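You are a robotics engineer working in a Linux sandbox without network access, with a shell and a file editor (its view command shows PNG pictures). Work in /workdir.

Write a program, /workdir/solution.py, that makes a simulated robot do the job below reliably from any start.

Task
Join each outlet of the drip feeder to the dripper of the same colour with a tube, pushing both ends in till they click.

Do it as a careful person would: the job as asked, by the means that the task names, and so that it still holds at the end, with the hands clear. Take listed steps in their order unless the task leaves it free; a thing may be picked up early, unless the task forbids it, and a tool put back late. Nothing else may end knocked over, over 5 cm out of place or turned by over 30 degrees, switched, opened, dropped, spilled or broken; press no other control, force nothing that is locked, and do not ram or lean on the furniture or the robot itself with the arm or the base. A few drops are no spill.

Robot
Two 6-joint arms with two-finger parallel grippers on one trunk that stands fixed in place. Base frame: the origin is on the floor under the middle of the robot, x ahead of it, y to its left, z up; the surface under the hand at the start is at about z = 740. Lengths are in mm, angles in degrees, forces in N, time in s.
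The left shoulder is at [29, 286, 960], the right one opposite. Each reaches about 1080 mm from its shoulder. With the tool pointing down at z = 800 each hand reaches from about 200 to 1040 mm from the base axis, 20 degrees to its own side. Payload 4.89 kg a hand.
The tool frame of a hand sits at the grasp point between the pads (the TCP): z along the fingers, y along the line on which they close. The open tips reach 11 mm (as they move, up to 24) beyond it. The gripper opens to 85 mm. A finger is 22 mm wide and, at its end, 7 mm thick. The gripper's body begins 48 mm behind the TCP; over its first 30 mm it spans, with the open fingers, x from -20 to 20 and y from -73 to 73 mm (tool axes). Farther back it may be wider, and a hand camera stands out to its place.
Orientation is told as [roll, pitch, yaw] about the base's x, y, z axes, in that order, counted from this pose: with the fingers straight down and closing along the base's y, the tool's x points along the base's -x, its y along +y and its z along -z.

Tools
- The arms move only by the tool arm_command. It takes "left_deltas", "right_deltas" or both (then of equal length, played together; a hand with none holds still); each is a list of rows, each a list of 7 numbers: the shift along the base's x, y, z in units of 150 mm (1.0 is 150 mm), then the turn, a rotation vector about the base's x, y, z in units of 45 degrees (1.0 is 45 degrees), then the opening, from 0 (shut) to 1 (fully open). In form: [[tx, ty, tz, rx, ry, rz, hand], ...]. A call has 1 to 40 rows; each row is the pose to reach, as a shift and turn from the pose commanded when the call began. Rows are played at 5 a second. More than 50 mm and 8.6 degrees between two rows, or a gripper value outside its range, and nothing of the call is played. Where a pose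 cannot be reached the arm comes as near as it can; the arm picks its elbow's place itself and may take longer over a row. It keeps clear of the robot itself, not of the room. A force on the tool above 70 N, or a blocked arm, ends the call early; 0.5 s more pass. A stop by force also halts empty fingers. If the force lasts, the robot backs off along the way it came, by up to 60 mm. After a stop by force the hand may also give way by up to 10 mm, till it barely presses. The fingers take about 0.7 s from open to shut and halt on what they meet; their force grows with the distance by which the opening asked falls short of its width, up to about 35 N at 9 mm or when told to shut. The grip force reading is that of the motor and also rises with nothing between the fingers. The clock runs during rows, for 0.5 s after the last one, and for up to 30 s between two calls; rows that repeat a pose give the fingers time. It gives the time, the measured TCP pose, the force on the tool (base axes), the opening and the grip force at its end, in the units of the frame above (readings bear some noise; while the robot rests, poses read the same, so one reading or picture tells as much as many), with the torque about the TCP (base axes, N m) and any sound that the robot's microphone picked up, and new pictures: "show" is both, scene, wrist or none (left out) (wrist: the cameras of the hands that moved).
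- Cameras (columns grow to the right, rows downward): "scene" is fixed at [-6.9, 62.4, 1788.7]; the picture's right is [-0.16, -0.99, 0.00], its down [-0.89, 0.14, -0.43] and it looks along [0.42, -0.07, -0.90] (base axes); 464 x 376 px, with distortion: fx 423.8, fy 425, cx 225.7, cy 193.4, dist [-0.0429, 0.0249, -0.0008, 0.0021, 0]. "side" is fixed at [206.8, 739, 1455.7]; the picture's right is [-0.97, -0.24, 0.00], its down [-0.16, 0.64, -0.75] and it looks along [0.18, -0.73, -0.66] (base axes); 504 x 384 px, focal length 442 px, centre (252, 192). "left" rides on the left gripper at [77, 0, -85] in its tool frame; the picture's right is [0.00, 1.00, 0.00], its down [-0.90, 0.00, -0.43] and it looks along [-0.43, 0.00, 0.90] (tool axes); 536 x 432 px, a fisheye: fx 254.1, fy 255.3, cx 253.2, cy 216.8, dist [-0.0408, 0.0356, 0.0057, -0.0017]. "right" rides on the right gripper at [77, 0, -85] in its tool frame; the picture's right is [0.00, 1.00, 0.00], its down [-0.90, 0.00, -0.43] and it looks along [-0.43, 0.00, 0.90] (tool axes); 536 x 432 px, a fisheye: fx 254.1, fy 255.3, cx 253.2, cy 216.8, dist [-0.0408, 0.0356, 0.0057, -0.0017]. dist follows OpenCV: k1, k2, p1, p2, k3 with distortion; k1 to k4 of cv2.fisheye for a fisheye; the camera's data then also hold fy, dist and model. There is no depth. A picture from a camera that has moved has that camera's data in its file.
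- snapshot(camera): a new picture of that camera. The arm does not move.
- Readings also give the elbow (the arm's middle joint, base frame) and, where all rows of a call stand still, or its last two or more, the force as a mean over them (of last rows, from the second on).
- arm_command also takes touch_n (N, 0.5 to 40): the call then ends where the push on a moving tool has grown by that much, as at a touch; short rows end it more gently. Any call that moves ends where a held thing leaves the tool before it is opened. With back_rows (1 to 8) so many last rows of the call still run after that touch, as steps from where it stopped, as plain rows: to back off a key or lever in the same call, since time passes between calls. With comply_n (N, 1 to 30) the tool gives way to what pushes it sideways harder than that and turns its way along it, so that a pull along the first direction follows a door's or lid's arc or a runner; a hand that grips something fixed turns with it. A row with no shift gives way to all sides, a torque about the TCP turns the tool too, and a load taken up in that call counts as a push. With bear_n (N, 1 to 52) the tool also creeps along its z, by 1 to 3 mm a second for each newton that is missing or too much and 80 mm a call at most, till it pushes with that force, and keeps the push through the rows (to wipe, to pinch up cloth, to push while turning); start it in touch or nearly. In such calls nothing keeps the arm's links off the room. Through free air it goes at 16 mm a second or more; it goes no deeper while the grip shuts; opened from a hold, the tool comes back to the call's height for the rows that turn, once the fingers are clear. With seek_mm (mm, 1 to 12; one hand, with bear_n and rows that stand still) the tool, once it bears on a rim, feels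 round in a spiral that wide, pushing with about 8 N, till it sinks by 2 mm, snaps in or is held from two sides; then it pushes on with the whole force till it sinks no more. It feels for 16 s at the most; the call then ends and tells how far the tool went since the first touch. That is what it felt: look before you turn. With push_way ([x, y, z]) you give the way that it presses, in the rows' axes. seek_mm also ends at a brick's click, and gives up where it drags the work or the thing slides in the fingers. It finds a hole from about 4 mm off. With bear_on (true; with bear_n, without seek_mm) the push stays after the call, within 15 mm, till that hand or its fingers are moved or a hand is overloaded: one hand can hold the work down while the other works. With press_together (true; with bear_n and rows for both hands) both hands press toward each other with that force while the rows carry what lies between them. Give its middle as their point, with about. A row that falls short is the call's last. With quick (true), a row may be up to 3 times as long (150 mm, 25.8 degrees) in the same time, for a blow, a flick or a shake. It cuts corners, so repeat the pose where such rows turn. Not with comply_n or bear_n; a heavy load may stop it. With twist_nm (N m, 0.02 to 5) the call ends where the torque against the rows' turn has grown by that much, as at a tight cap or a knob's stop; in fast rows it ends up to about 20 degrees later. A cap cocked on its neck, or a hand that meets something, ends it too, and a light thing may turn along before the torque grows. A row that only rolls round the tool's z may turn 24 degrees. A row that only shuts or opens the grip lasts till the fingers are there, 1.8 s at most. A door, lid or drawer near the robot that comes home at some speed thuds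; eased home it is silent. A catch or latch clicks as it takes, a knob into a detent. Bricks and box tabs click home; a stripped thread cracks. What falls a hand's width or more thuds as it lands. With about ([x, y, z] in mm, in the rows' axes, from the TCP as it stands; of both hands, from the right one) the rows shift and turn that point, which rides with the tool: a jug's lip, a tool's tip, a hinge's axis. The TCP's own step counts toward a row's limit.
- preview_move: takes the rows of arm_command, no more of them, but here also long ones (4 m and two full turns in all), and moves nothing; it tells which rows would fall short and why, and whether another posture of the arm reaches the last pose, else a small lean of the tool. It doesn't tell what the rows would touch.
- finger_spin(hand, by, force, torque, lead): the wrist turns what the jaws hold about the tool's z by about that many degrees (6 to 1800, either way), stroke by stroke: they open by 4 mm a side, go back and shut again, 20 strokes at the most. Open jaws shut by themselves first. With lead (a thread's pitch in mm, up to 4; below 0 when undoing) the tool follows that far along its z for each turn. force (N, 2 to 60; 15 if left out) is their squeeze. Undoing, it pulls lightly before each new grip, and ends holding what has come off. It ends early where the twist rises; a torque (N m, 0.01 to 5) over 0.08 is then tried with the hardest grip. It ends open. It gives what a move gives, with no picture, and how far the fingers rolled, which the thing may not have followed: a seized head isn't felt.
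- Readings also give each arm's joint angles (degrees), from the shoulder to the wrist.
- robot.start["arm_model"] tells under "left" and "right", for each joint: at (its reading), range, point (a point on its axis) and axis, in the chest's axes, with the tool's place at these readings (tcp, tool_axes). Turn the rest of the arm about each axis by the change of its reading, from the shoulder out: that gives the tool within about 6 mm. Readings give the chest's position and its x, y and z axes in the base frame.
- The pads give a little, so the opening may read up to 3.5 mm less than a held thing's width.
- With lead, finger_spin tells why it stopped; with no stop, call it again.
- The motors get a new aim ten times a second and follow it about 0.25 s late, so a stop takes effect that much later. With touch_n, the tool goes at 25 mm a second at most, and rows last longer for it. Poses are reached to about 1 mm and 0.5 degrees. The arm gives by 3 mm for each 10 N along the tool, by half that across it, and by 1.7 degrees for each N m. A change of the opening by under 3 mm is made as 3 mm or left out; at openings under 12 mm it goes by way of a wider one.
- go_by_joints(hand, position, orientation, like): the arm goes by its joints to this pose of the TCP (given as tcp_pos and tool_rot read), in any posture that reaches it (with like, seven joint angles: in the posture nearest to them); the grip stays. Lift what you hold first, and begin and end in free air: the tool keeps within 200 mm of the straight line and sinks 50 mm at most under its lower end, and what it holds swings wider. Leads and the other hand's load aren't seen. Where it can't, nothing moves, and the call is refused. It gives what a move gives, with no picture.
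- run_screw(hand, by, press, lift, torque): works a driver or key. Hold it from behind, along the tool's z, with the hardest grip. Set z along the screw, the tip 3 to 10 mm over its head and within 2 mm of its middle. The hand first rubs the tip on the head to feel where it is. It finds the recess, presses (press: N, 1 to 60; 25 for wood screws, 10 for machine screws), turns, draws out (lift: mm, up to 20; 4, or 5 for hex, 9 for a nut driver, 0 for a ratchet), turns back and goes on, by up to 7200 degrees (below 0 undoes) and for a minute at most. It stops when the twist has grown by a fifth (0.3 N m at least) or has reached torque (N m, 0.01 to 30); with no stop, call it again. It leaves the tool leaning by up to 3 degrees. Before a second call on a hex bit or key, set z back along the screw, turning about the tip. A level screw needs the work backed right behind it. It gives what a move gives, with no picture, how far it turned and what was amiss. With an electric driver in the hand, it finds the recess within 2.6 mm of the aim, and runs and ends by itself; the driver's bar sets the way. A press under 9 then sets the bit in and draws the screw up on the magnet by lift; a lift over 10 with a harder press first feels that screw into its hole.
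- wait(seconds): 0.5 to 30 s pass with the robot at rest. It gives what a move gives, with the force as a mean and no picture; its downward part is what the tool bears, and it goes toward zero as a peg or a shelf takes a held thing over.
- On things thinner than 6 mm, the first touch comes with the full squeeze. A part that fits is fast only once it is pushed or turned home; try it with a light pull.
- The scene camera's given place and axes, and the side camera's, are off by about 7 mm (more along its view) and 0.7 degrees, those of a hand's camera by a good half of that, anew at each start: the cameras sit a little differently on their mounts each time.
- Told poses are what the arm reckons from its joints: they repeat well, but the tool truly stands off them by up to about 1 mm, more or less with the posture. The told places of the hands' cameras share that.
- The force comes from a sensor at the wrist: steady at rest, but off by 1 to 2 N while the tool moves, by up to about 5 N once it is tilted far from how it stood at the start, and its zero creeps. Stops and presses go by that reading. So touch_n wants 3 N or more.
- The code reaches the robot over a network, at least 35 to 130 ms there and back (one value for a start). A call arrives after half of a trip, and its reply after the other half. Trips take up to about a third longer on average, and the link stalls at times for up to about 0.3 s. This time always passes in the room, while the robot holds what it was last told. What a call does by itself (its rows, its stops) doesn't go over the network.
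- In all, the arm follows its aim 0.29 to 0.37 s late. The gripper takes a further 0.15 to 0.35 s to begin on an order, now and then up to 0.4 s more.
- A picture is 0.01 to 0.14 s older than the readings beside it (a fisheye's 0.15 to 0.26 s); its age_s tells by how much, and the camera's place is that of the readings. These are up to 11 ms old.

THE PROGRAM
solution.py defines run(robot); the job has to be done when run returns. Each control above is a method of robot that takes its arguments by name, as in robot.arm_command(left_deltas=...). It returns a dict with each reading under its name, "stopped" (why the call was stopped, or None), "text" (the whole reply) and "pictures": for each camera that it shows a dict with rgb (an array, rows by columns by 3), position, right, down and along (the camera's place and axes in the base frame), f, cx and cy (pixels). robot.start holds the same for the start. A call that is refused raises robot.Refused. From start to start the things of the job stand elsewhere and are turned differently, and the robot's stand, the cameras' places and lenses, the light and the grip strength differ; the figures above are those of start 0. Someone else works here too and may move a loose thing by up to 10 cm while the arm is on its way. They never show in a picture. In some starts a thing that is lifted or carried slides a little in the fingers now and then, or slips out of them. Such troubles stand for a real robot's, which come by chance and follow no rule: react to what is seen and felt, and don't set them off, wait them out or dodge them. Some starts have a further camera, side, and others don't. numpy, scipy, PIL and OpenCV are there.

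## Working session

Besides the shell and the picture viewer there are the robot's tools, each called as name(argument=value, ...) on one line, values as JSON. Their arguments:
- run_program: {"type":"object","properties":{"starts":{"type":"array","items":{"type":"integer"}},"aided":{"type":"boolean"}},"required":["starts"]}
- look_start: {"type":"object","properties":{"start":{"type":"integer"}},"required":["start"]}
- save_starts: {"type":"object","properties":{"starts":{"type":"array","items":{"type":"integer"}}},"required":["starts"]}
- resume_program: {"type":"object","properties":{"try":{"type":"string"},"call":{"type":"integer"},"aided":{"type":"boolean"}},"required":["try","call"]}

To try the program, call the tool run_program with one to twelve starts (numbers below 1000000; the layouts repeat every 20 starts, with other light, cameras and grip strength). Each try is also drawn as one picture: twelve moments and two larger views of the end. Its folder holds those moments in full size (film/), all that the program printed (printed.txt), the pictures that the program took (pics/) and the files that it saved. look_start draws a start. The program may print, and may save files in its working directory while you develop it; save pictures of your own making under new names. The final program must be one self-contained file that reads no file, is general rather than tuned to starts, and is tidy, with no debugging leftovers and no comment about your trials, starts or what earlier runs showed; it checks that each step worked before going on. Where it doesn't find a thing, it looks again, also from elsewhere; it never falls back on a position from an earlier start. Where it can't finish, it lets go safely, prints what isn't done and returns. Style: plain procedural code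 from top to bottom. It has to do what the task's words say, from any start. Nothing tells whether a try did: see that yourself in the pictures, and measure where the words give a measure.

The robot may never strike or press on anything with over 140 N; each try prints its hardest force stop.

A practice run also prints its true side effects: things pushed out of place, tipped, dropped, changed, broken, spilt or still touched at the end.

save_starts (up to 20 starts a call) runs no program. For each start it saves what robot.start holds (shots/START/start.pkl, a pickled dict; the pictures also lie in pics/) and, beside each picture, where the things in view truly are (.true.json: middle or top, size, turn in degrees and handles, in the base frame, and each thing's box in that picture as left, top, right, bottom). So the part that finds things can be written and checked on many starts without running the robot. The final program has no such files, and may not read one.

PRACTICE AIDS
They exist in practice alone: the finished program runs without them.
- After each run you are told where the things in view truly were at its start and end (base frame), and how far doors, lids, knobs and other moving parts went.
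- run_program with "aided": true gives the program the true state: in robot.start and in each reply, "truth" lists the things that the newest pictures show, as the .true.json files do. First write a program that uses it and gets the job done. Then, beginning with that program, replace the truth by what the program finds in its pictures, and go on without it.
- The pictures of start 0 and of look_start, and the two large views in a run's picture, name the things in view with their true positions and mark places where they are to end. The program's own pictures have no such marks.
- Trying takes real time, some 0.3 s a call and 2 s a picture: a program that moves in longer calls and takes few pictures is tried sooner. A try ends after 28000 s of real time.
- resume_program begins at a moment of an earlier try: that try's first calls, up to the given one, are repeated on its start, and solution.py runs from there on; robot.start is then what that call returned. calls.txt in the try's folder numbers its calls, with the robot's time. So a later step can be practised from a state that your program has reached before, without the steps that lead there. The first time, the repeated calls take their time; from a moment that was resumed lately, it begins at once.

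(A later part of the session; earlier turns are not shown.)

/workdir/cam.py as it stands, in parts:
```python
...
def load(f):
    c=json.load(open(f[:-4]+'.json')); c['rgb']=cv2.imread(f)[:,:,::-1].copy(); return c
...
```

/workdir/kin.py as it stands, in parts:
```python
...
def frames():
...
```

View /workdir/v/a.png

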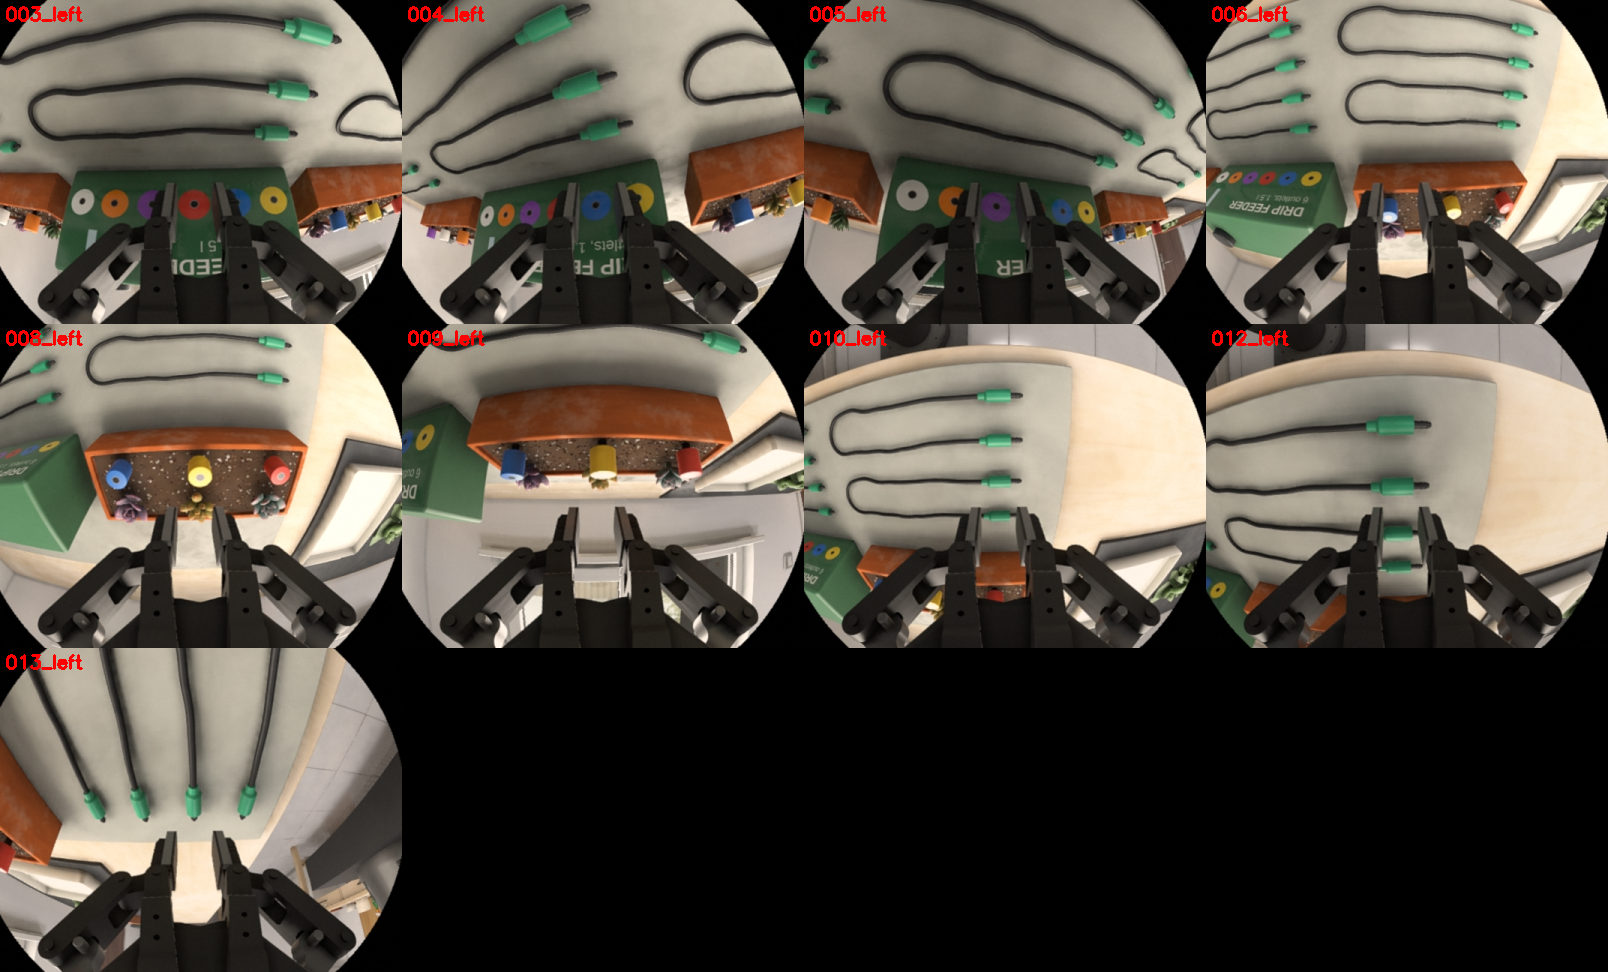

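```bash
mkdir -p /workdir/src && cd /workdir && cat > src/a_core.py <<'EOF'
"""Join each outlet of the drip feeder to the dripper of the same colour with a tube.

Lengths are in mm and angles in degrees. A pose is (x, y, z, yaw, tilt, roll): the fingers
point `tilt` ahead of straight down, toward `yaw`. A frame is (x, y, z, yaw). The feeder's frame
has its origin at the foot of the front face, x into the feeder and y to the left.
"""
from types import SimpleNamespace

import cv2
import numpy as np
from scipy.optimize import least_squares, linear_sum_assignment
from scipy.spatial.transform import Rotation

X, Y, Z = np.eye(3)
HANDS = ("left", "right")
SIDE = {"left": 1, "right": -1}
OTHER = {"left": "right", "right": "left"}

FEEDER_SIZE = np.array([100.0, 250.0, 120.0])
OUTLETS = np.array([[0.0, y, 41.0] for y in range(-100, 101, 40)])
OUTLET_RADII = (4.0, 15.0)
DRIPPER_RADII = (4.0, 11.0)
DRIPPER_HEIGHT = 80.5
# A plug is measured from its shoulder: the barb lies ahead of it, the grip and collar behind.
BARB, GRIP, COLLAR = 12.0, 22.0, 8.0
GRIP_RADIUS, COLLAR_RADIUS = 6.5, 3.75


# ---------------------------------------------------------------- geometry

def turn(axis, degrees):
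    return cv2.Rodrigues(np.radians(degrees) * np.asarray(axis, float))[0]


def rotation_vector(matrix):
    return Rotation.from_matrix(matrix).as_rotvec()


def unit(v):
    return v / (np.linalg.norm(v, axis=-1, keepdims=True) + 1e-12)


def distance(a, b):
    return np.linalg.norm(np.asarray(a) - np.asarray(b), axis=-1)


def wrapped(degrees):
    return (degrees + 180) % 360 - 180


def heading(yaw, pitch=0.0):
    return turn(Z, yaw) @ turn(Y, -pitch) @ X


def to_base(frame, points):
    return np.asarray(points, float) @ turn(Z, frame[3]).T + frame[:3]


def to_frame(frame, points):
    return (np.asarray(points, float) - frame[:3]) @ turn(Z, frame[3])


def tool_axes(pose):
    return turn(Z, pose[3]) @ turn(X, pose[5]) @ turn(Y, 180 - pose[4])


def pose_with(tool_point, place, angles):
    """The pose with these angles that brings a point of the tool to this place."""
    pose = np.r_[place, angles].astype(float)
    pose[:3] -= tool_axes(pose) @ tool_point
    return pose


def shifted(pose, shift):
    return pose + np.r_[shift, 0, 0, 0]


def grid(*ranges):
    return np.stack(np.meshgrid(*ranges, indexing="ij"), -1)


# ---------------------------------------------------------------- cameras

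def make_view(picture, hand, offset, gains):
    """A hand camera's picture, white-balanced and with its mounting offset taken out."""
    axes = np.array([picture["right"], picture["down"], picture["along"]], float)
    view = SimpleNamespace(hand=hand, lens=picture, told=(np.array(picture["position"], float), axes))
    view.rgb = (picture["rgb"] * gains).astype(np.float32)
    return mounted(view, offset)


def mounted(view, offset):
    place, axes = view.told
    view.place = place + offset[:3] @ axes
    view.axes = turn(offset[3:], 1.0).T @ axes
    return view


def lens_curve(lens, angle):
    return angle * np.polyval([*lens["dist"][3::-1], 1.0], angle * angle)


def project(view, points):
    lens = view.lens
    q = (np.asarray(points, float) - view.place) @ view.axes.T
    off_axis = np.hypot(q[..., 0], q[..., 1]) + 1e-9
    scale = lens_curve(lens, np.arctan2(off_axis, q[..., 2])) / off_axis
    return q[..., :2] * scale[..., None] * [lens["f"], lens["fy"]] + [lens["cx"], lens["cy"]]


def rays(view, pixels):
    lens = view.lens
    xy = (np.asarray(pixels, float) - [lens["cx"], lens["cy"]]) / [lens["f"], lens["fy"]]
    table = np.linspace(0, 1.5, 300)
    angle = np.interp(np.linalg.norm(xy, axis=-1), lens_curve(lens, table), table)[..., None]
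    return np.concatenate([unit(xy) * np.sin(angle), np.cos(angle)], -1) @ view.axes


def at_height(view, pixels, z):
    way = rays(view, pixels)
    return view.place + way * (z - view.place[2]) / np.minimum(way[..., 2:], -1e-3)


def in_sight(view, points):
    """Which points show in the part of the picture that the hand's own fingers leave free."""
    q = unit((np.asarray(points, float) - view.place) @ view.axes.T)
    pixels = project(view, points)
    inside = np.all((pixels > 2) & (pixels < np.array(view.rgb.shape[1::-1]) - 3), -1)
    return inside & (q[..., 2] > 0.55) & (q[..., 1] < 0.06 + 0.8 * q[..., 0] ** 2)


def sample(view, image, points):
    """What an image of this view holds at a grid of points in space."""
    pixels = project(view, points).astype(np.float32)
    return cv2.remap(image, pixels, None, cv2.INTER_LINEAR)


EOF
cat > dev.py <<'EOF'
import glob, json, pickle, sys
import numpy as np, cv2
exec(''.join(open(f).read() for f in sorted(glob.glob('/workdir/src/[a-y]_*.py'))))
def pic(f):
    c=json.load(open(f[:-4]+'.json')); c['rgb']=cv2.imread(f)[:,:,::-1].copy(); return c
def start(i): return pickle.load(open(f'/workdir/shots/{i}/start.pkl','rb'))
def true_frames():
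    import kin
    return [np.r_[o,y] for o,y in kin.frames()]
def save(name,ims,cols=1,sc=1):
    ims=[np.clip(i,0,255).astype(np.uint8) for i in ims]
    ims=[i if i.ndim==3 else np.dstack([i]*3) for i in ims]
    h=max(i.shape[0] for i in ims); w=max(i.shape[1] for i in ims)
    ims=[np.pad(i,((0,h-i.shape[0]+2),(0,w-i.shape[1]+2),(0,0))) for i in ims]
    while len(ims)%cols: ims.append(ims[0]*0)
    im=np.vstack([np.hstack(ims[i:i+cols]) for i in range(0,len(ims),cols)])
    cv2.imwrite(name,cv2.resize(im[:,:,::-1],None,fx=sc,fy=sc,interpolation=cv2.INTER_CUBIC if sc>=1 else cv2.INTER_AREA))
EOF
cat > u1.py <<'EOF'
from dev import *
F=true_frames()
for i in range(20):
    s=start(i)
    for h in HANDS:
        v=make_view(s['pictures'][h],h,np.zeros(6),np.ones(3))
        P=to_base(F[i],grid(np.arange(-210,-20,4.),np.arange(-400,400,4.),[0])[:,:,0])
        c=sample(v,v.rgb,P)[in_sight(v,P)]; m=np.median(c,0)
        v=make_view(s['pictures'][h],h,np.zeros(6),1/m)
        P=to_base(F[i],grid(np.arange(-210,-20,1.),np.arange(-300,400,1.),[6])[:,:,0])
        c=sample(v,v.rgb,P)[in_sight(v,P)]; g=(c[:,1]-c[:,0])/(c[:,1]+c[:,0]); p=np.median(c[g>0.7*np.percentile(g,99.7)],0)
        P=to_base(F[i],grid(np.arange(10,90,2.),np.arange(-50,110,2.),[120])[:,:,0]); f=np.median(sample(v,v.rgb,P).reshape(-1,3),0)
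        d=lambda c:'%.2f %.2f %.2f sat %.2f hue %.2f'%(*c,(c[1]-c[0])/(c[1]+c[0]),(c[2]-c[0])/(c[1]-c[0]))
        print(i,h[0],m,'plug',d(p),'| feeder',d(f))
EOF
python3 u1.py
```

```text
0 l [159.28076 153.59375 138.15039] plug 0.45 0.96 0.77 sat 0.36 hue 0.64 | feeder 0.62 0.92 0.72 sat 0.19 hue 0.34
0 r [160.35742 163.15625 152.65234] plug 0.50 0.97 0.80 sat 0.32 hue 0.63 | feeder 0.69 0.97 0.79 sat 0.17 hue 0.35
1 l [148.31836 153.6836  146.7832 ] plug 0.45 0.93 0.76 sat 0.35 hue 0.64 | feeder 0.65 0.92 0.77 sat 0.17 hue 0.44
1 r [140.83398 144.39062 134.18018] plug 0.49 0.96 0.79 sat 0.33 hue 0.64 | feeder 0.73 0.99 0.85 sat 0.15 hue 0.46
2 l [154.6914  157.875   151.24219] plug 0.45 0.93 0.76 sat 0.35 hue 0.64 | feeder 0.58 0.88 0.69 sat 0.20 hue 0.36
2 r [151.29346 153.1875  145.91211] plug 0.47 0.91 0.75 sat 0.32 hue 0.63 | feeder 0.91 1.10 0.99 sat 0.10 hue 0.45
3 l [172.5625  171.38672 163.71875] plug 0.44 0.94 0.76 sat 0.36 hue 0.63 | feeder 0.61 0.92 0.72 sat 0.20 hue 0.36
3 r [142.53271 152.      152.71875] plug 0.50 0.92 0.77 sat 0.29 hue 0.63 | feeder 0.67 0.97 0.79 sat 0.18 hue 0.38
4 l [170.90234 174.      160.71875] plug 0.50 0.98 0.81 sat 0.33 hue 0.64 | feeder 0.63 0.94 0.74 sat 0.20 hue 0.36
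4 r [157.09668 156.48584 147.50293] plug 0.50 0.96 0.79 sat 0.32 hue 0.63 | feeder 0.68 0.97 0.79 sat 0.17 hue 0.37
5 l [141.58447 145.45264 142.40625] plug 0.46 0.97 0.80 sat 0.35 hue 0.67 | feeder 0.57 0.91 0.70 sat 0.23 hue 0.40
5 r [137.4707  145.56934 144.42383] plug 0.50 0.94 0.78 sat 0.30 hue 0.64 | feeder 0.76 1.04 0.91 sat 0.16 hue 0.53
6 l [171.26074 175.96875 166.58691] plug 0.43 0.94 0.76 sat 0.37 hue 0.66 | feeder 0.54 0.85 0.66 sat 0.22 hue 0.37
6 r [104.11426 110.65625 102.67236] plug 0.58 1.03 0.89 sat 0.28 hue 0.69 | feeder 0.76 1.07 0.90 sat 0.17 hue 0.47
7 l [152.88281 148.59375 137.44531] plug 0.44 0.94 0.75 sat 0.36 hue 0.62 | feeder 0.56 0.87 0.68 sat 0.22 hue 0.39
7 r [174.85547 179.65039 171.22412] plug 0.54 0.96 0.80 sat 0.28 hue 0.63 | feeder 0.65 0.92 0.77 sat 0.17 hue 0.43
8 l [168.68896 175.375   166.82031] plug 0.44 0.94 0.75 sat 0.36 hue 0.63 | feeder 0.58 0.90 0.70 sat 0.21 hue 0.35
8 r [165.98145 165.05566 154.56152] plug 0.56 1.00 0.84 sat 0.28 hue 0.64 | feeder 0.73 1.02 0.84 sat 0.17 hue 0.40
9 l [146.29736 144.98047 136.21875] plug 0.45 0.97 0.77 sat 0.37 hue 0.61 | feeder 0.60 0.91 0.70 sat 0.20 hue 0.33
9 r [126.89258 127.61719 118.89502] plug 0.53 0.95 0.78 sat 0.29 hue 0.60 | feeder 0.67 0.97 0.77 sat 0.18 hue 0.34
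10 l [150.34375 154.11523 151.37695] plug 0.52 1.01 0.83 sat 0.32 hue 0.63 | feeder 0.64 0.95 0.77 sat 0.19 hue 0.41
10 r [132.8252  138.9043  138.39355] plug 0.43 0.87 0.71 sat 0.34 hue 0.64 | feeder 1.00 1.19 1.10 sat 0.09 hue 0.54
11 l [153.9375  155.5586  147.19336] plug 0.46 0.96 0.78 sat 0.35 hue 0.64 | feeder 0.58 0.88 0.68 sat 0.21 hue 0.35
11 r [151.45312 153.6377  147.9375 ] plug 0.52 0.95 0.80 sat 0.29 hue 0.63 | feeder 0.71 1.00 0.83 sat 0.17 hue 0.40
12 l [159.46875 162.34375 153.0625 ] plug 0.45 0.98 0.79 sat 0.37 hue 0.65 | feeder 0.58 0.91 0.71 sat 0.22 hue 0.40
12 r [142.67188 146.43945 137.86523] plug 0.51 0.93 0.78 sat 0.29 hue 0.63 | feeder 0.64 0.93 0.76 sat 0.18 hue 0.42
13 l [133.2539  134.27344 129.39062] plug 0.44 0.96 0.78 sat 0.37 hue 0.65 | feeder 0.66 0.93 0.76 sat 0.17 hue 0.37
13 r [156.66016 163.88086 160.8125 ] plug 0.51 0.96 0.80 sat 0.30 hue 0.65 | feeder 0.66 0.94 0.77 sat 0.18 hue 0.39
14 l [129.7461  133.74121 130.85156] plug 0.45 0.97 0.78 sat 0.37 hue 0.64 | feeder 0.58 0.91 0.71 sat 0.22 hue 0.39
14 r [146.71875 148.61523 143.6211 ] plug 0.47 0.94 0.77 sat 0.34 hue 0.64 | feeder 0.76 1.04 0.89 sat 0.15 hue 0.48
15 l [158.15625 170.04297 170.8291 ] plug 0.46 0.96 0.78 sat 0.35 hue 0.65 | feeder 0.60 0.91 0.71 sat 0.21 hue 0.35
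15 r [153.03125 140.80469 128.06055] plug 0.47 0.96 0.78 sat 0.34 hue 0.65 | feeder 0.77 1.02 0.85 sat 0.14 hue 0.34
16 l [144.875   149.21875 145.5625 ] plug 0.44 0.98 0.79 sat 0.38 hue 0.65 | feeder 0.61 0.93 0.74 sat 0.21 hue 0.39
16 r [138.55908 142.17188 144.66992] plug 0.54 0.96 0.81 sat 0.28 hue 0.64 | feeder 0.70 1.01 0.82 sat 0.18 hue 0.41
17 l [134.5625  144.75    142.28662] plug 0.46 0.97 0.79 sat 0.36 hue 0.64 | feeder 0.62 0.93 0.74 sat 0.20 hue 0.38
17 r [176.09277 154.88574 135.94336] plug 0.54 0.97 0.81 sat 0.29 hue 0.63 | feeder 0.72 1.00 0.83 sat 0.16 hue 0.42
18 l [138.45215 150.34521 149.6377 ] plug 0.45 0.97 0.79 sat 0.37 hue 0.65 | feeder 0.59 0.92 0.72 sat 0.22 hue 0.39
18 r [124.131836 130.3125   129.04004 ] plug 0.51 0.98 0.82 sat 0.32 hue 0.66 | feeder 0.74 1.02 0.86 sat 0.16 hue 0.44
19 l [163.875   167.83301 160.75   ] plug 0.48 0.94 0.77 sat 0.33 hue 0.63 | feeder 0.57 0.89 0.68 sat 0.21 hue 0.36
19 r [144.01807 149.93555 144.5625 ] plug 0.50 0.94 0.78 sat 0.30 hue 0.63 | feeder 0.67 0.96 0.78 sat 0.18 hue 0.38
```

```bash
cd /workdir && cat > src/b_fixtures.py <<'EOF'
# ---------------------------------------------------------------- seeing the feeder and the drippers

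def white_gains(view, points):
    """Gains that turn the mat, which covers most of these points, into a grey of value 1."""
    colours = sample(view, view.lens["rgb"], points)[in_sight(view, points)]
    return 1 / np.maximum(np.median(colours, 0), 1)


def greens(view):
    """How green each pixel is, and how far that green leans to blue (plugs 0.65, feeder 0.4)."""
    red, green, _ = cv2.split(view.rgb)
    soft_red, soft_green, soft_blue = cv2.split(cv2.GaussianBlur(view.rgb, (0, 0), 1.2))
    return (green - red) / (green + red + 0.05), (soft_blue - soft_red) / np.maximum(soft_green - soft_red, 0.01)


def find_feeder(views, table):
    """The feeder's rough frame: its footprint is where both its foot and its top look green."""
    floor = grid(np.arange(200, 1000, 2.0), np.arange(-600, 600, 2.0), [table])[:, :, 0]
    footprint = np.zeros(floor.shape[:2], np.uint8)
    for view in views:
        amount, blueness = greens(view)
        mask = (amount > 0.06) & (blueness > 0.2) & (blueness < 0.62) & (view.rgb[..., 1] > 0.2)
        mask = cv2.morphologyEx(mask.astype(np.uint8), cv2.MORPH_OPEN, np.ones((5, 5), np.uint8))
        outlines = cv2.findContours(mask, cv2.RETR_EXTERNAL, cv2.CHAIN_APPROX_SIMPLE)[0]
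        if outlines:
            hull = cv2.convexHull(max(outlines, key=cv2.contourArea))
            mask = cv2.fillConvexPoly(np.zeros_like(mask), hull, 1)
            footprint |= sample(view, mask, floor) & sample(view, mask, floor + FEEDER_SIZE[2] * Z)
    if footprint.sum() < 2000:
        return None
    middle, size, angle = cv2.minAreaRect(floor[footprint > 0][:, :2].astype(np.float32))
    if size[0] > size[1]:
        size, angle = size[::-1], angle + 90
    if np.abs(size - FEEDER_SIZE[:2]).max() > 30:
        return None
    yaw = (angle + 90) % 180 - 90
    return np.r_[np.r_[middle, table] - heading(yaw) * FEEDER_SIZE[0] / 2, yaw]


def patch(middle, across, along, reach, step):
    ticks = np.arange(-reach, reach + step / 2, step)
    return middle + grid(ticks, ticks) @ np.array([across, along])


def circle_votes(image, radii, step):
    """For each pixel, how well the edges around it follow circles of these radii."""
    gx, gy = (cv2.Sobel(image, cv2.CV_32F, *order) / (8 * step) for order in ((1, 0), (0, 1)))
    xx, yy, xy = (gx * gx).sum(-1), (gy * gy).sum(-1), (gx * gy).sum(-1)
    strength = (xx + yy + 1e-3) ** 0.6
    half = int(max(radii) / step) + 4
    y, x = np.mgrid[-half:half + 1, -half:half + 1] * step
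    angle = np.arctan2(y, x)
    rings = [np.exp(-0.5 * ((np.hypot(x, y) - radius) / max(step, 0.45)) ** 2) for radius in radii]
    weight = sum(ring / ring.sum() for ring in rings)
    return (cv2.filter2D((xx - yy) / strength, -1, weight * np.cos(2 * angle))
            + cv2.filter2D(2 * xy / strength, -1, weight * np.sin(2 * angle)))


def find_socket(view, guess, across, along, radii, reach):
    """The middle of a socket near a guess in the plane of its face, and how clearly it shows."""
    step, rim = 0.4, int((max(radii) + 2) / 0.4)
    points = patch(guess, across, along, reach + rim * step, step)
    votes = circle_votes(sample(view, view.rgb, points), radii, step)[rim:-rim, rim:-rim]
    top = votes.max()
    peak = np.argwhere(votes == top)[0]
    near = distance(grid(*map(np.arange, votes.shape)), peak) < 4
    weight = np.maximum(votes - 0.8 * top, 1e-9) * near
    return np.average(points[rim:-rim, rim:-rim].reshape(-1, 3), 0, weight.ravel()), top


def find_drippers(view, frame, side):
    """The three drippers on one side of the feeder, from the inner one outward."""
    points = to_base(frame, grid(np.arange(-120, 200.0), side * np.arange(130, 560.0), [DRIPPER_HEIGHT])[:, :, 0])
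    image = sample(view, view.rgb, points)
    radius = np.hypot(*np.mgrid[-9:10, -9:10])
    ring = ((radius > 5.2) & (radius < 9.2)).astype(np.float32)
    colour = cv2.filter2D(image, -1, ring / ring.sum())
    spread = np.sqrt(np.abs(cv2.filter2D(image ** 2, -1, ring / ring.sum()) - colour ** 2).sum(-1))
    score = circle_votes(image, DRIPPER_RADII, 1.0) * np.minimum(colour.max(-1), 1) / (spread + 0.15)
    score *= in_sight(view, points)
    found = []
    for _ in range(8):
        best = np.unravel_index(score.argmax(), score.shape)
        found.append((points[best], score[best]))
        score[distance(points, points[best]) < 22] = 0
    rows = [(sa * sb * sc, [a, b, c]) for a, sa in found for b, sb in found for c, sc in found
            if distance(a + c, 2 * b) < 12 and 70 < distance(a, b) < 90
            and distance(a, frame[:3]) < distance(c, frame[:3])]
    return np.array(max(rows, key=lambda row: row[0])[1]) if rows else None


def socket_colour(view, middle, across, along):
    """The colour of the ring round a socket's hole, with its brightness taken out."""
    angles = np.linspace(0, 2 * np.pi, 24, endpoint=False)[:, None]
    points = middle + 7.5 * (np.cos(angles) * across + np.sin(angles) * along)
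    colour = np.median(sample(view, view.rgb, points[None])[0], 0)
    return colour / colour.sum()


EOF
cat > u2.py <<'EOF'
from dev import *
import time
F=true_frames()
for i in range(20):
    s=start(i); vs=[]
    for h in HANDS:
        v=make_view(s['pictures'][h],h,np.zeros(6),np.ones(3))
        g=white_gains(v,grid(np.arange(300,700,8.),np.arange(-400,400,8.),[740])[:,:,0])
        vs.append(make_view(s['pictures'][h],h,np.zeros(6),g))
    t=time.time(); f=find_feeder(vs,740.); t=time.time()-t
    print(i,None if f is None else (f-F[i]).round(1),end=' ')
    if f is None: print(); continue
    for v in vs:
        d=find_drippers(v,F[i],SIDE[v.hand])
        print(None if d is None else to_frame(F[i],d)[:,:2].round().astype(int).tolist(),end=' ')
    print('%.2f'%t)
EOF
python3 u2.py
```

```text
0 [14.8 -3.8 -9.   5.4] [[29, 207], [28, 285], [27, 363]] [[31, -204], [31, -282], [31, -361]] 0.75
1 [27.6 -2.8 -9.  -0.1] [[36, 209], [36, 290], [36, 370]] [[25, -200], [24, -279], [24, -358]] 0.35
2 None 
3 [ 5.4 -0.8 -9.   0.4] [[35, 201], [36, 278], [36, 356]] [[27, -212], [27, -290], [27, -369]] 0.23
4 [ 1.3 -4.8 -9.   0. ] [[26, 202], [26, 281], [26, 360]] [[29, -206], [29, -287], [29, -367]] 0.25
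5 None 
6 None 
7 [13.8 -6.8 -9.   4.1] [[31, 206], [31, 284], [32, 363]] [[29, -205], [29, -285], [28, -365]] 0.23
8 None 
9 [ 2.4 -9.5 -9.  -0. ] [[26, 204], [26, 286], [26, 368]] [[25, -201], [25, -282], [25, -363]] 0.24
10 [ 6.9  5.9 -9.   0.2] [[28, 205], [28, 284], [28, 363]] None 0.24
11 [12.  -6.1 -9.   3.1] [[28, 207], [27, 288], [27, 369]] [[29, -205], [30, -285], [30, -364]] 0.15
12 None 
13 [19.2 -6.8 -9.   1.1] [[31, 204], [31, 283], [31, 363]] [[29, -211], [29, -290], [29, -368]] 0.20
14 [ 3.5 -1.4 -9.   0.7] [[28, 201], [28, 280], [27, 358]] [[32, -206], [32, -286], [32, -366]] 0.45
15 [ 8.4  4.2 -9.   0.4] [[29, 208], [29, 286], [29, 364]] [[29, -207], [29, -288], [29, -369]] 0.22
16 [ 8.2  3.5 -9.  -0.4] [[33, 210], [34, 291], [34, 373]] [[28, -206], [28, -286], [27, -366]] 0.20
17 [ 2.9  1.8 -9.   0.4] [[22, 207], [21, 288], [21, 369]] [[27, -207], [27, -288], [27, -369]] 0.21
18 None 
19 [12.8 -7.1 -9.   2.1] [[32, 202], [32, 281], [31, 360]] [[28, -212], [28, -292], [29, -373]] 0.20
```

```bash
cd /workdir && cat > u3.py <<'EOF'
from dev import *
ims=[]
for i in (0,1,2,5,6,13):
    s=start(i)
    for h in HANDS:
        v=make_view(s['pictures'][h],h,np.zeros(6),np.ones(3))
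        g=white_gains(v,grid(np.arange(300,700,8.),np.arange(-400,400,8.),[740])[:,:,0])
        v=make_view(s['pictures'][h],h,np.zeros(6),g)
        amount, blueness = greens(v)
        mask = (amount > 0.06) & (blueness > 0.2) & (blueness < 0.62) & (v.rgb[..., 1] > 0.2)
        im=v.rgb*150; im[mask]=(255,0,255); ims.append(im)
save('v/a.png',ims,4,.75)
EOF
python3 u3.py
```

```text
(no output)
```

View /workdir/v/a.png

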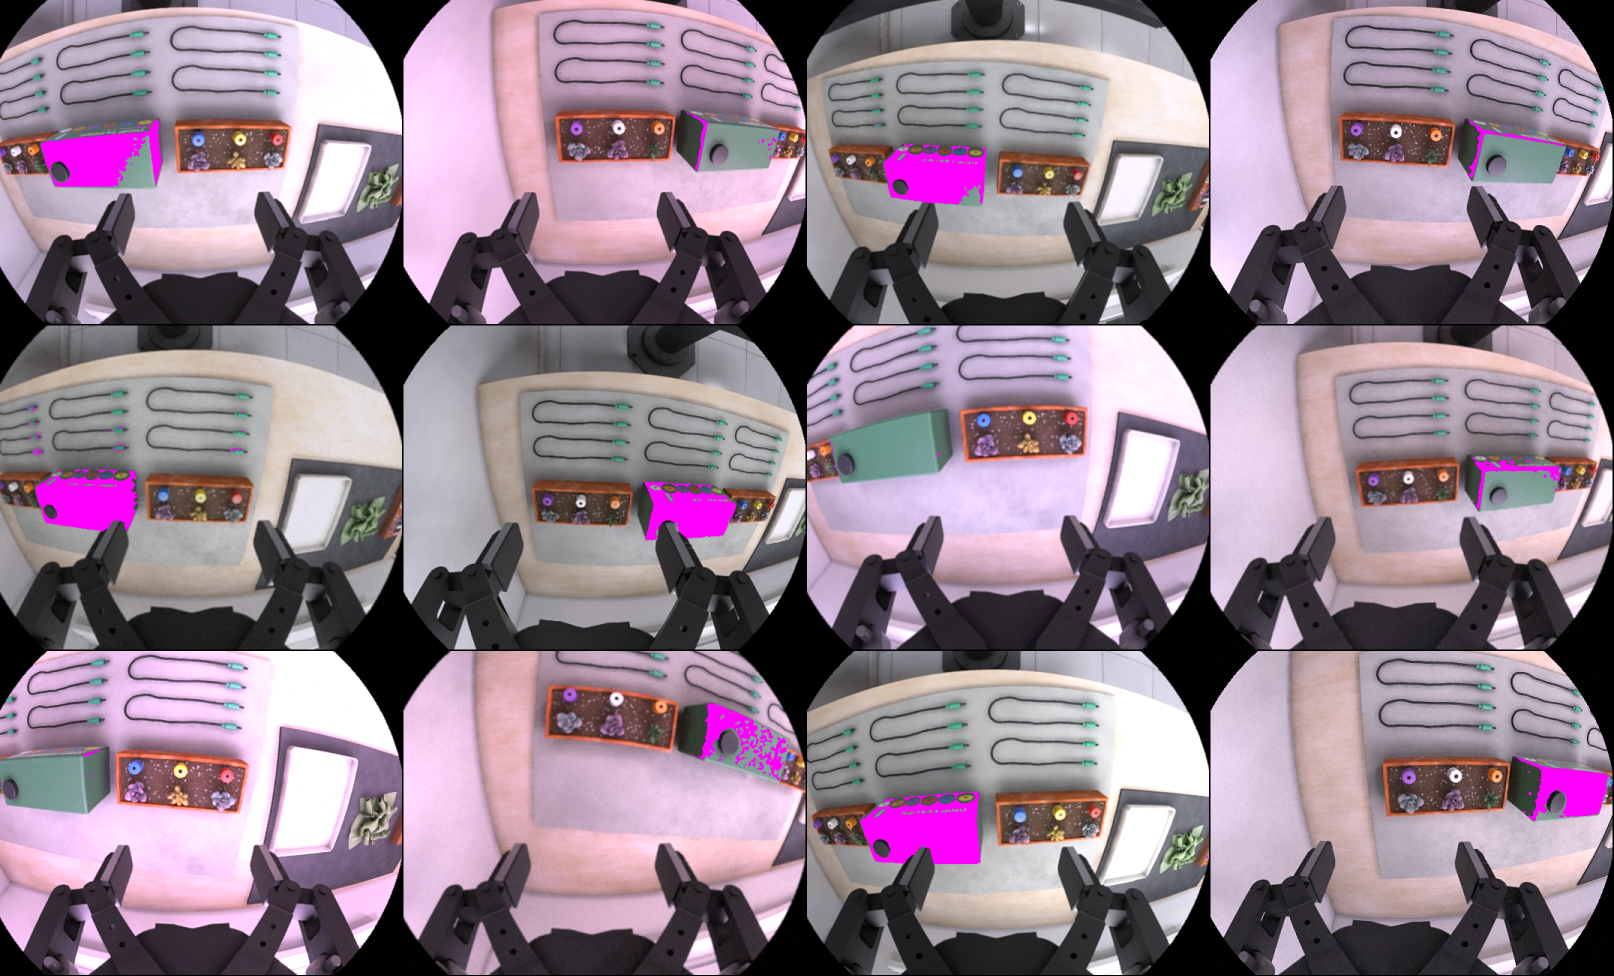

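```bash
cd /workdir && python3 - <<'EOF'
import re
s=open('src/b_fixtures.py').read()
old=s[s.index('def white_gains'):s.index('def greens')]
new='''def white_gains(view, points):
    """Gains that turn the commonest light colour at these points, the mat's, into a grey of value 1."""
    colours = sample(view, cv2.blur(view.lens["rgb"], (3, 3)), points)[in_sight(view, points)] + 1.0
    colours = colours[colours.sum(1) > 0.6 * np.median(colours.sum(1))]
    colours = colours[::len(colours) // 800 + 1]
    tints = np.log(colours[:, ::2] / colours[:, 1:2])
    alike = distance(tints[:, None], tints) < 0.025
    return 1 / np.median(colours[alike[alike.sum(1).argmax()]], 0)


'''
s=s.replace(old,new).replace("(view.rgb[..., 1] > 0.2)","(view.rgb[..., 1] > 0.1)")
open('src/b_fixtures.py','w').write(s)
EOF
python3 u2.py; python3 u3.py
```

```text
0 [13.9  3.6 -9.   0.4] [[29, 207], [28, 285], [27, 364]] [[31, -204], [31, -282], [31, -361]] 0.26
1 [22.2  4.4 -9.  -0.5] [[36, 209], [36, 290], [36, 370]] [[25, -200], [24, -279], [24, -358]] 0.32
2 None 
3 [ 6.4 -0.8 -9.   0.4] [[35, 201], [36, 278], [36, 356]] [[27, -212], [27, -290], [27, -369]] 0.22
4 [ 3.   3.4 -9.  -0.3] [[26, 202], [26, 281], [26, 360]] [[29, -206], [29, -287], [29, -367]] 0.23
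5 [ 9.7  8.8 -9.  -0.2] [[36, 209], [35, 286], [36, 362]] [[25, -207], [25, -287], [25, -367]] 0.24
6 [ 5.3  6.8 -9.   0.1] [[32, 209], [32, 287], [32, 365]] [[27, -205], [28, -285], [28, -365]] 0.24
7 [14.   3.3 -9.  -0.1] [[31, 206], [31, 284], [32, 363]] [[29, -205], [29, -285], [28, -365]] 0.24
8 None 
9 None 
10 [ 7.8  7.8 -9.   0.2] [[28, 205], [28, 284], [28, 363]] None 0.22
11 [ 5.   3.  -9.   0.3] [[28, 207], [27, 288], [27, 369]] [[29, -205], [30, -285], [30, -364]] 0.22
12 [10.7 -2.8 -9.  -0.2] [[26, 204], [26, 286], [26, 368]] [[33, -207], [33, -286], [34, -365]] 0.21
13 [16.2 -6.4 -9.   1.1] [[31, 204], [31, 283], [31, 363]] [[29, -211], [29, -290], [29, -368]] 0.23
14 [ 6.8  0.7 -9.   0.3] [[28, 201], [28, 280], [27, 358]] [[32, -206], [32, -286], [32, -366]] 0.22
15 [ 8.4  6.2 -9.   0.4] [[29, 208], [29, 286], [29, 364]] [[29, -207], [29, -288], [29, -369]] 0.22
16 [ 8.2  6.5 -9.  -0.4] [[33, 210], [34, 291], [34, 373]] [[28, -206], [28, -286], [27, -366]] 0.22
17 [ 1.8  5.3 -9.  -0.6] [[22, 207], [21, 288], [21, 369]] [[27, -207], [27, -288], [27, -369]] 0.23
18 [ 6.1  3.5 -9.   0.2] [[27, 209], [27, 289], [27, 369]] [[25, -208], [25, -288], [24, -367]] 0.22
19 [ 8.9 -1.6 -9.   0.7] [[32, 202], [32, 281], [31, 360]] [[28, -212], [28, -292], [29, -373]] 0.23
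```

View /workdir/v/a.png

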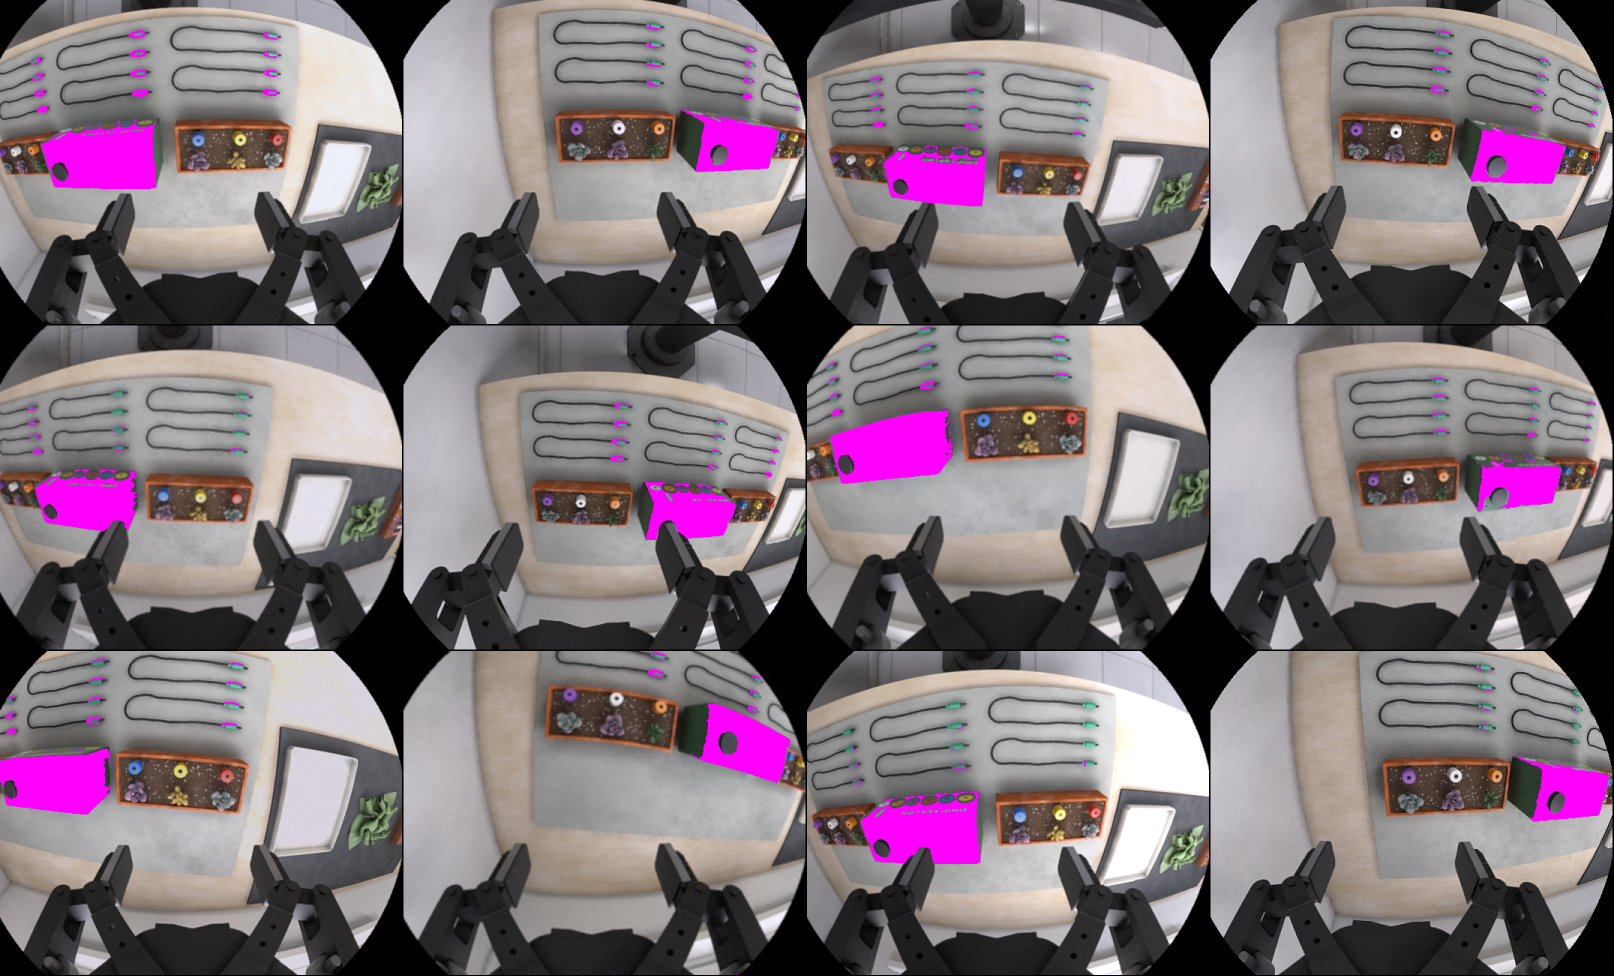

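```bash
cd /workdir && python3 - <<'EOF'
s=open('src/b_fixtures.py').read()
old=s[s.index('def find_feeder'):s.index('    if size[0] > size[1]')]
new='''def find_feeder(views, table):
    """The feeder's rough frame: its footprint is where both its foot and its top look green."""
    floor = grid(np.arange(200, 1000, 2.0), np.arange(-600, 600, 2.0), [table])[:, :, 0]
    footprint = np.zeros(floor.shape[:2], np.uint8)
    for view in views:
        amount, blueness = greens(view)
        mask = ((amount > 0.05) & (blueness > -0.1) & (blueness < 0.62) & (view.rgb[..., 1] > 0.1)).astype(np.uint8)
        mask = cv2.morphologyEx(mask, cv2.MORPH_OPEN, np.ones((3, 3), np.uint8))
        for outline in outlines(mask):
            if cv2.contourArea(outline) > 800:
                cv2.fillConvexPoly(mask, cv2.convexHull(outline), 2)
        footprint |= (sample(view, mask, floor) == 2) & (sample(view, mask, floor + FEEDER_SIZE[2] * Z) == 2)
    if not footprint.any():
        return None
    columns, rows = max(outlines(footprint), key=cv2.contourArea)[:, 0].T
    middle, size, angle = cv2.minAreaRect(floor[rows, columns, :2].astype(np.float32))
'''
s=s.replace(old,new).replace("def find_feeder","def outlines(mask):\n    return cv2.findContours(mask, cv2.RETR_EXTERNAL, cv2.CHAIN_APPROX_NONE)[0]\n\n\ndef find_feeder")
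open('src/b_fixtures.py','w').write(s)
EOF
python3 u2.py | cut -c1-40
```

```text
0 [ 9.1  2.5 -9.   0.4] [[29, 207], [28,
1 [13.2  5.6 -9.  -1.3] [[36, 209], [36,
2 None 
3 [ 6.4 -0.8 -9.   0.4] [[35, 201], [36,
4 [ 3.3  2.9 -9.  -0.2] [[26, 202], [26,
5 [ 9.6  8.9 -9.  -1.8] [[36, 209], [35,
6 [ 4.6  4.8 -9.  -0.3] [[32, 209], [32,
7 [10.2  1.8 -9.  -0.8] [[31, 206], [31,
8 None 
9 None 
10 [ 6.8  6.9 -9.   0.7] [[28, 205], [28
11 [ 4.9  2.6 -9.   0.6] [[28, 207], [27
12 [ 8.8 -6.2 -9.   1.5] [[26, 204], [26
13 [12.5 -3.8 -9.  -1.5] [[31, 204], [31
14 [ 6.3  0.7 -9.  -0.1] [[28, 201], [28
15 [ 8.3  6.7 -9.  -0.1] [[29, 208], [29
16 [ 8.2  6.5 -9.  -0.4] [[33, 210], [34
17 [ 2.2  3.3 -9.   0.6] [[22, 207], [21
18 [ 4.1  2.5 -9.   0.2] [[27, 209], [27
19 [ 7.4 -0.8 -9.  -0.5] [[32, 202], [32
```

```bash
cd /workdir && cat > u3.py <<'EOF'
from dev import *
ims=[]
for i in (2,8,9):
    s=start(i)
    for h in HANDS:
        v=make_view(s['pictures'][h],h,np.zeros(6),np.ones(3))
        g=white_gains(v,grid(np.arange(300,700,8.),np.arange(-400,400,8.),[740])[:,:,0])
        v=make_view(s['pictures'][h],h,np.zeros(6),g)
        amount, blueness = greens(v)
        mask = ((amount > 0.05) & (blueness > -0.1) & (blueness < 0.62) & (v.rgb[..., 1] > 0.1))
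        im=v.rgb*150; im[mask]=(255,0,255); ims.append(im)
save('v/a.png',ims,3,.9)
EOF
python3 u3.py
```

```text
(no output)
```

View /workdir/v/a.png

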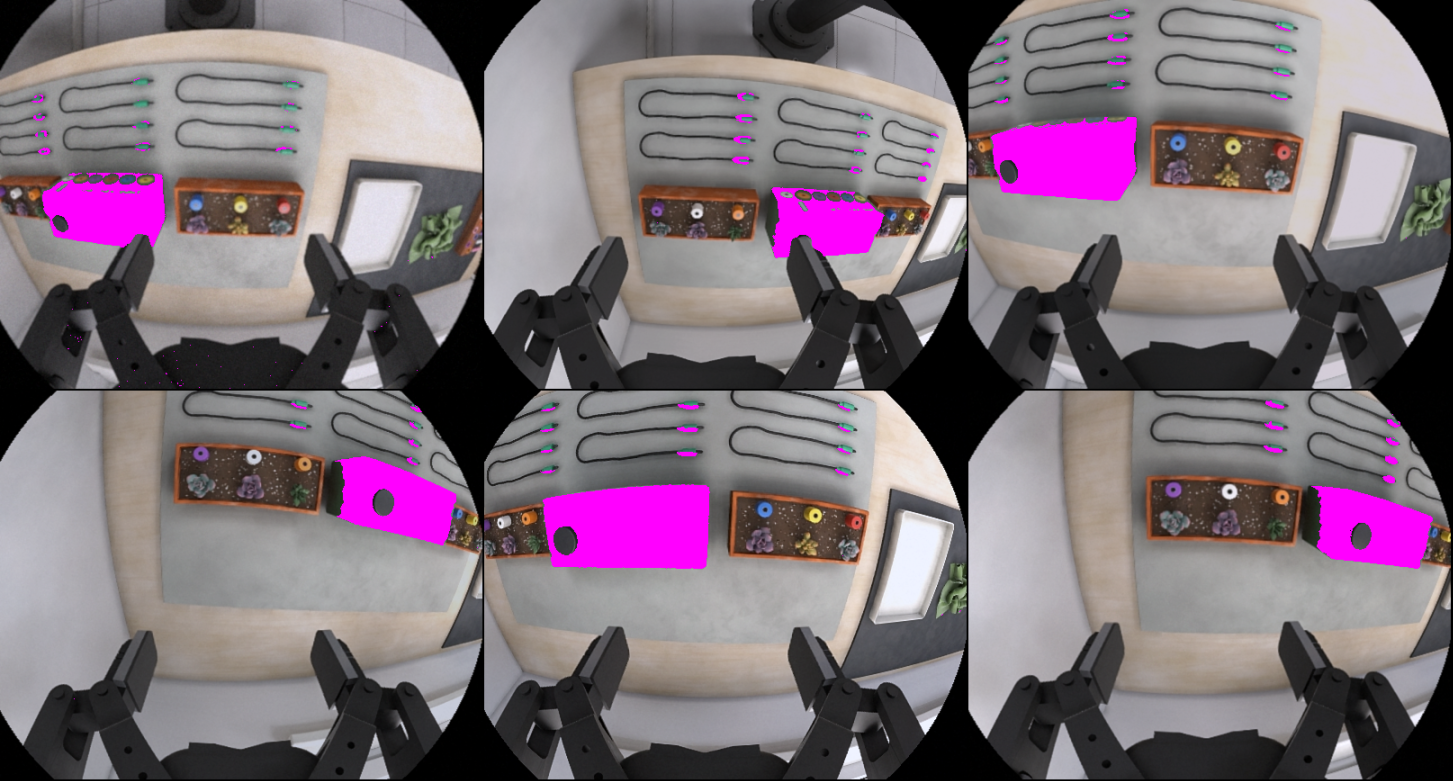

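```bash
cd /workdir && sed 's/    if size\[0\] > size\[1\]:/    print(middle,size,angle)\n&/' src/b_fixtures.py > /tmp/b.py && cat > u3.py <<'EOF'
from dev import *
exec(open('/tmp/b.py').read())
for i in (2,8,9,0):
    s=start(i); vs=[]
    for h in HANDS:
        v=make_view(s['pictures'][h],h,np.zeros(6),np.ones(3))
        g=white_gains(v,grid(np.arange(300,700,8.),np.arange(-400,400,8.),[740])[:,:,0])
        vs.append(make_view(s['pictures'][h],h,np.zeros(6),g))
    find_feeder(vs,740.); find_feeder(vs[:1],740.); find_feeder(vs[1:],740.)
EOF
python3 u3.py
```

```text
(690.6424560546875, -166.74285888671875) (284.0010070800781, 114.50906372070312) 87.58897399902344
(694.658203125, -178.7446746826172) (106.67408752441406, 260.45538330078125) 1.9091525077819824
(691.7655639648438, -157.5177459716797) (264.3465270996094, 111.48584747314453) 86.18592071533203
(524.6195678710938, -10.7080078125) (286.8299255371094, 116.80736541748047) 86.18592071533203
(523.7977294921875, -24.23736572265625) (259.7431945800781, 112.15615844726562) 86.42366790771484
(526.0272216796875, 13.435806274414062) (238.40982055664062, 116.89691162109375) 86.42366790771484
(531.69140625, -47.25636291503906) (284.1089172363281, 117.80125427246094) 88.09085083007812
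(531.8365478515625, -58.18548583984375) (262.25555419921875, 116.74269104003906) 88.06941223144531
(530.8837890625, -25.418006896972656) (240.1799774169922, 115.38109588623047) 88.49256896972656
(603.1304931640625, -16.567703247070312) (108.35576629638672, 257.32354736328125) 1.6365771293640137
(603.73583984375, -19.924530029296875) (106.16057586669922, 251.7621612548828) 2.4895527362823486
(605.0, -10.0) (244.0, 106.0) 90.0
```

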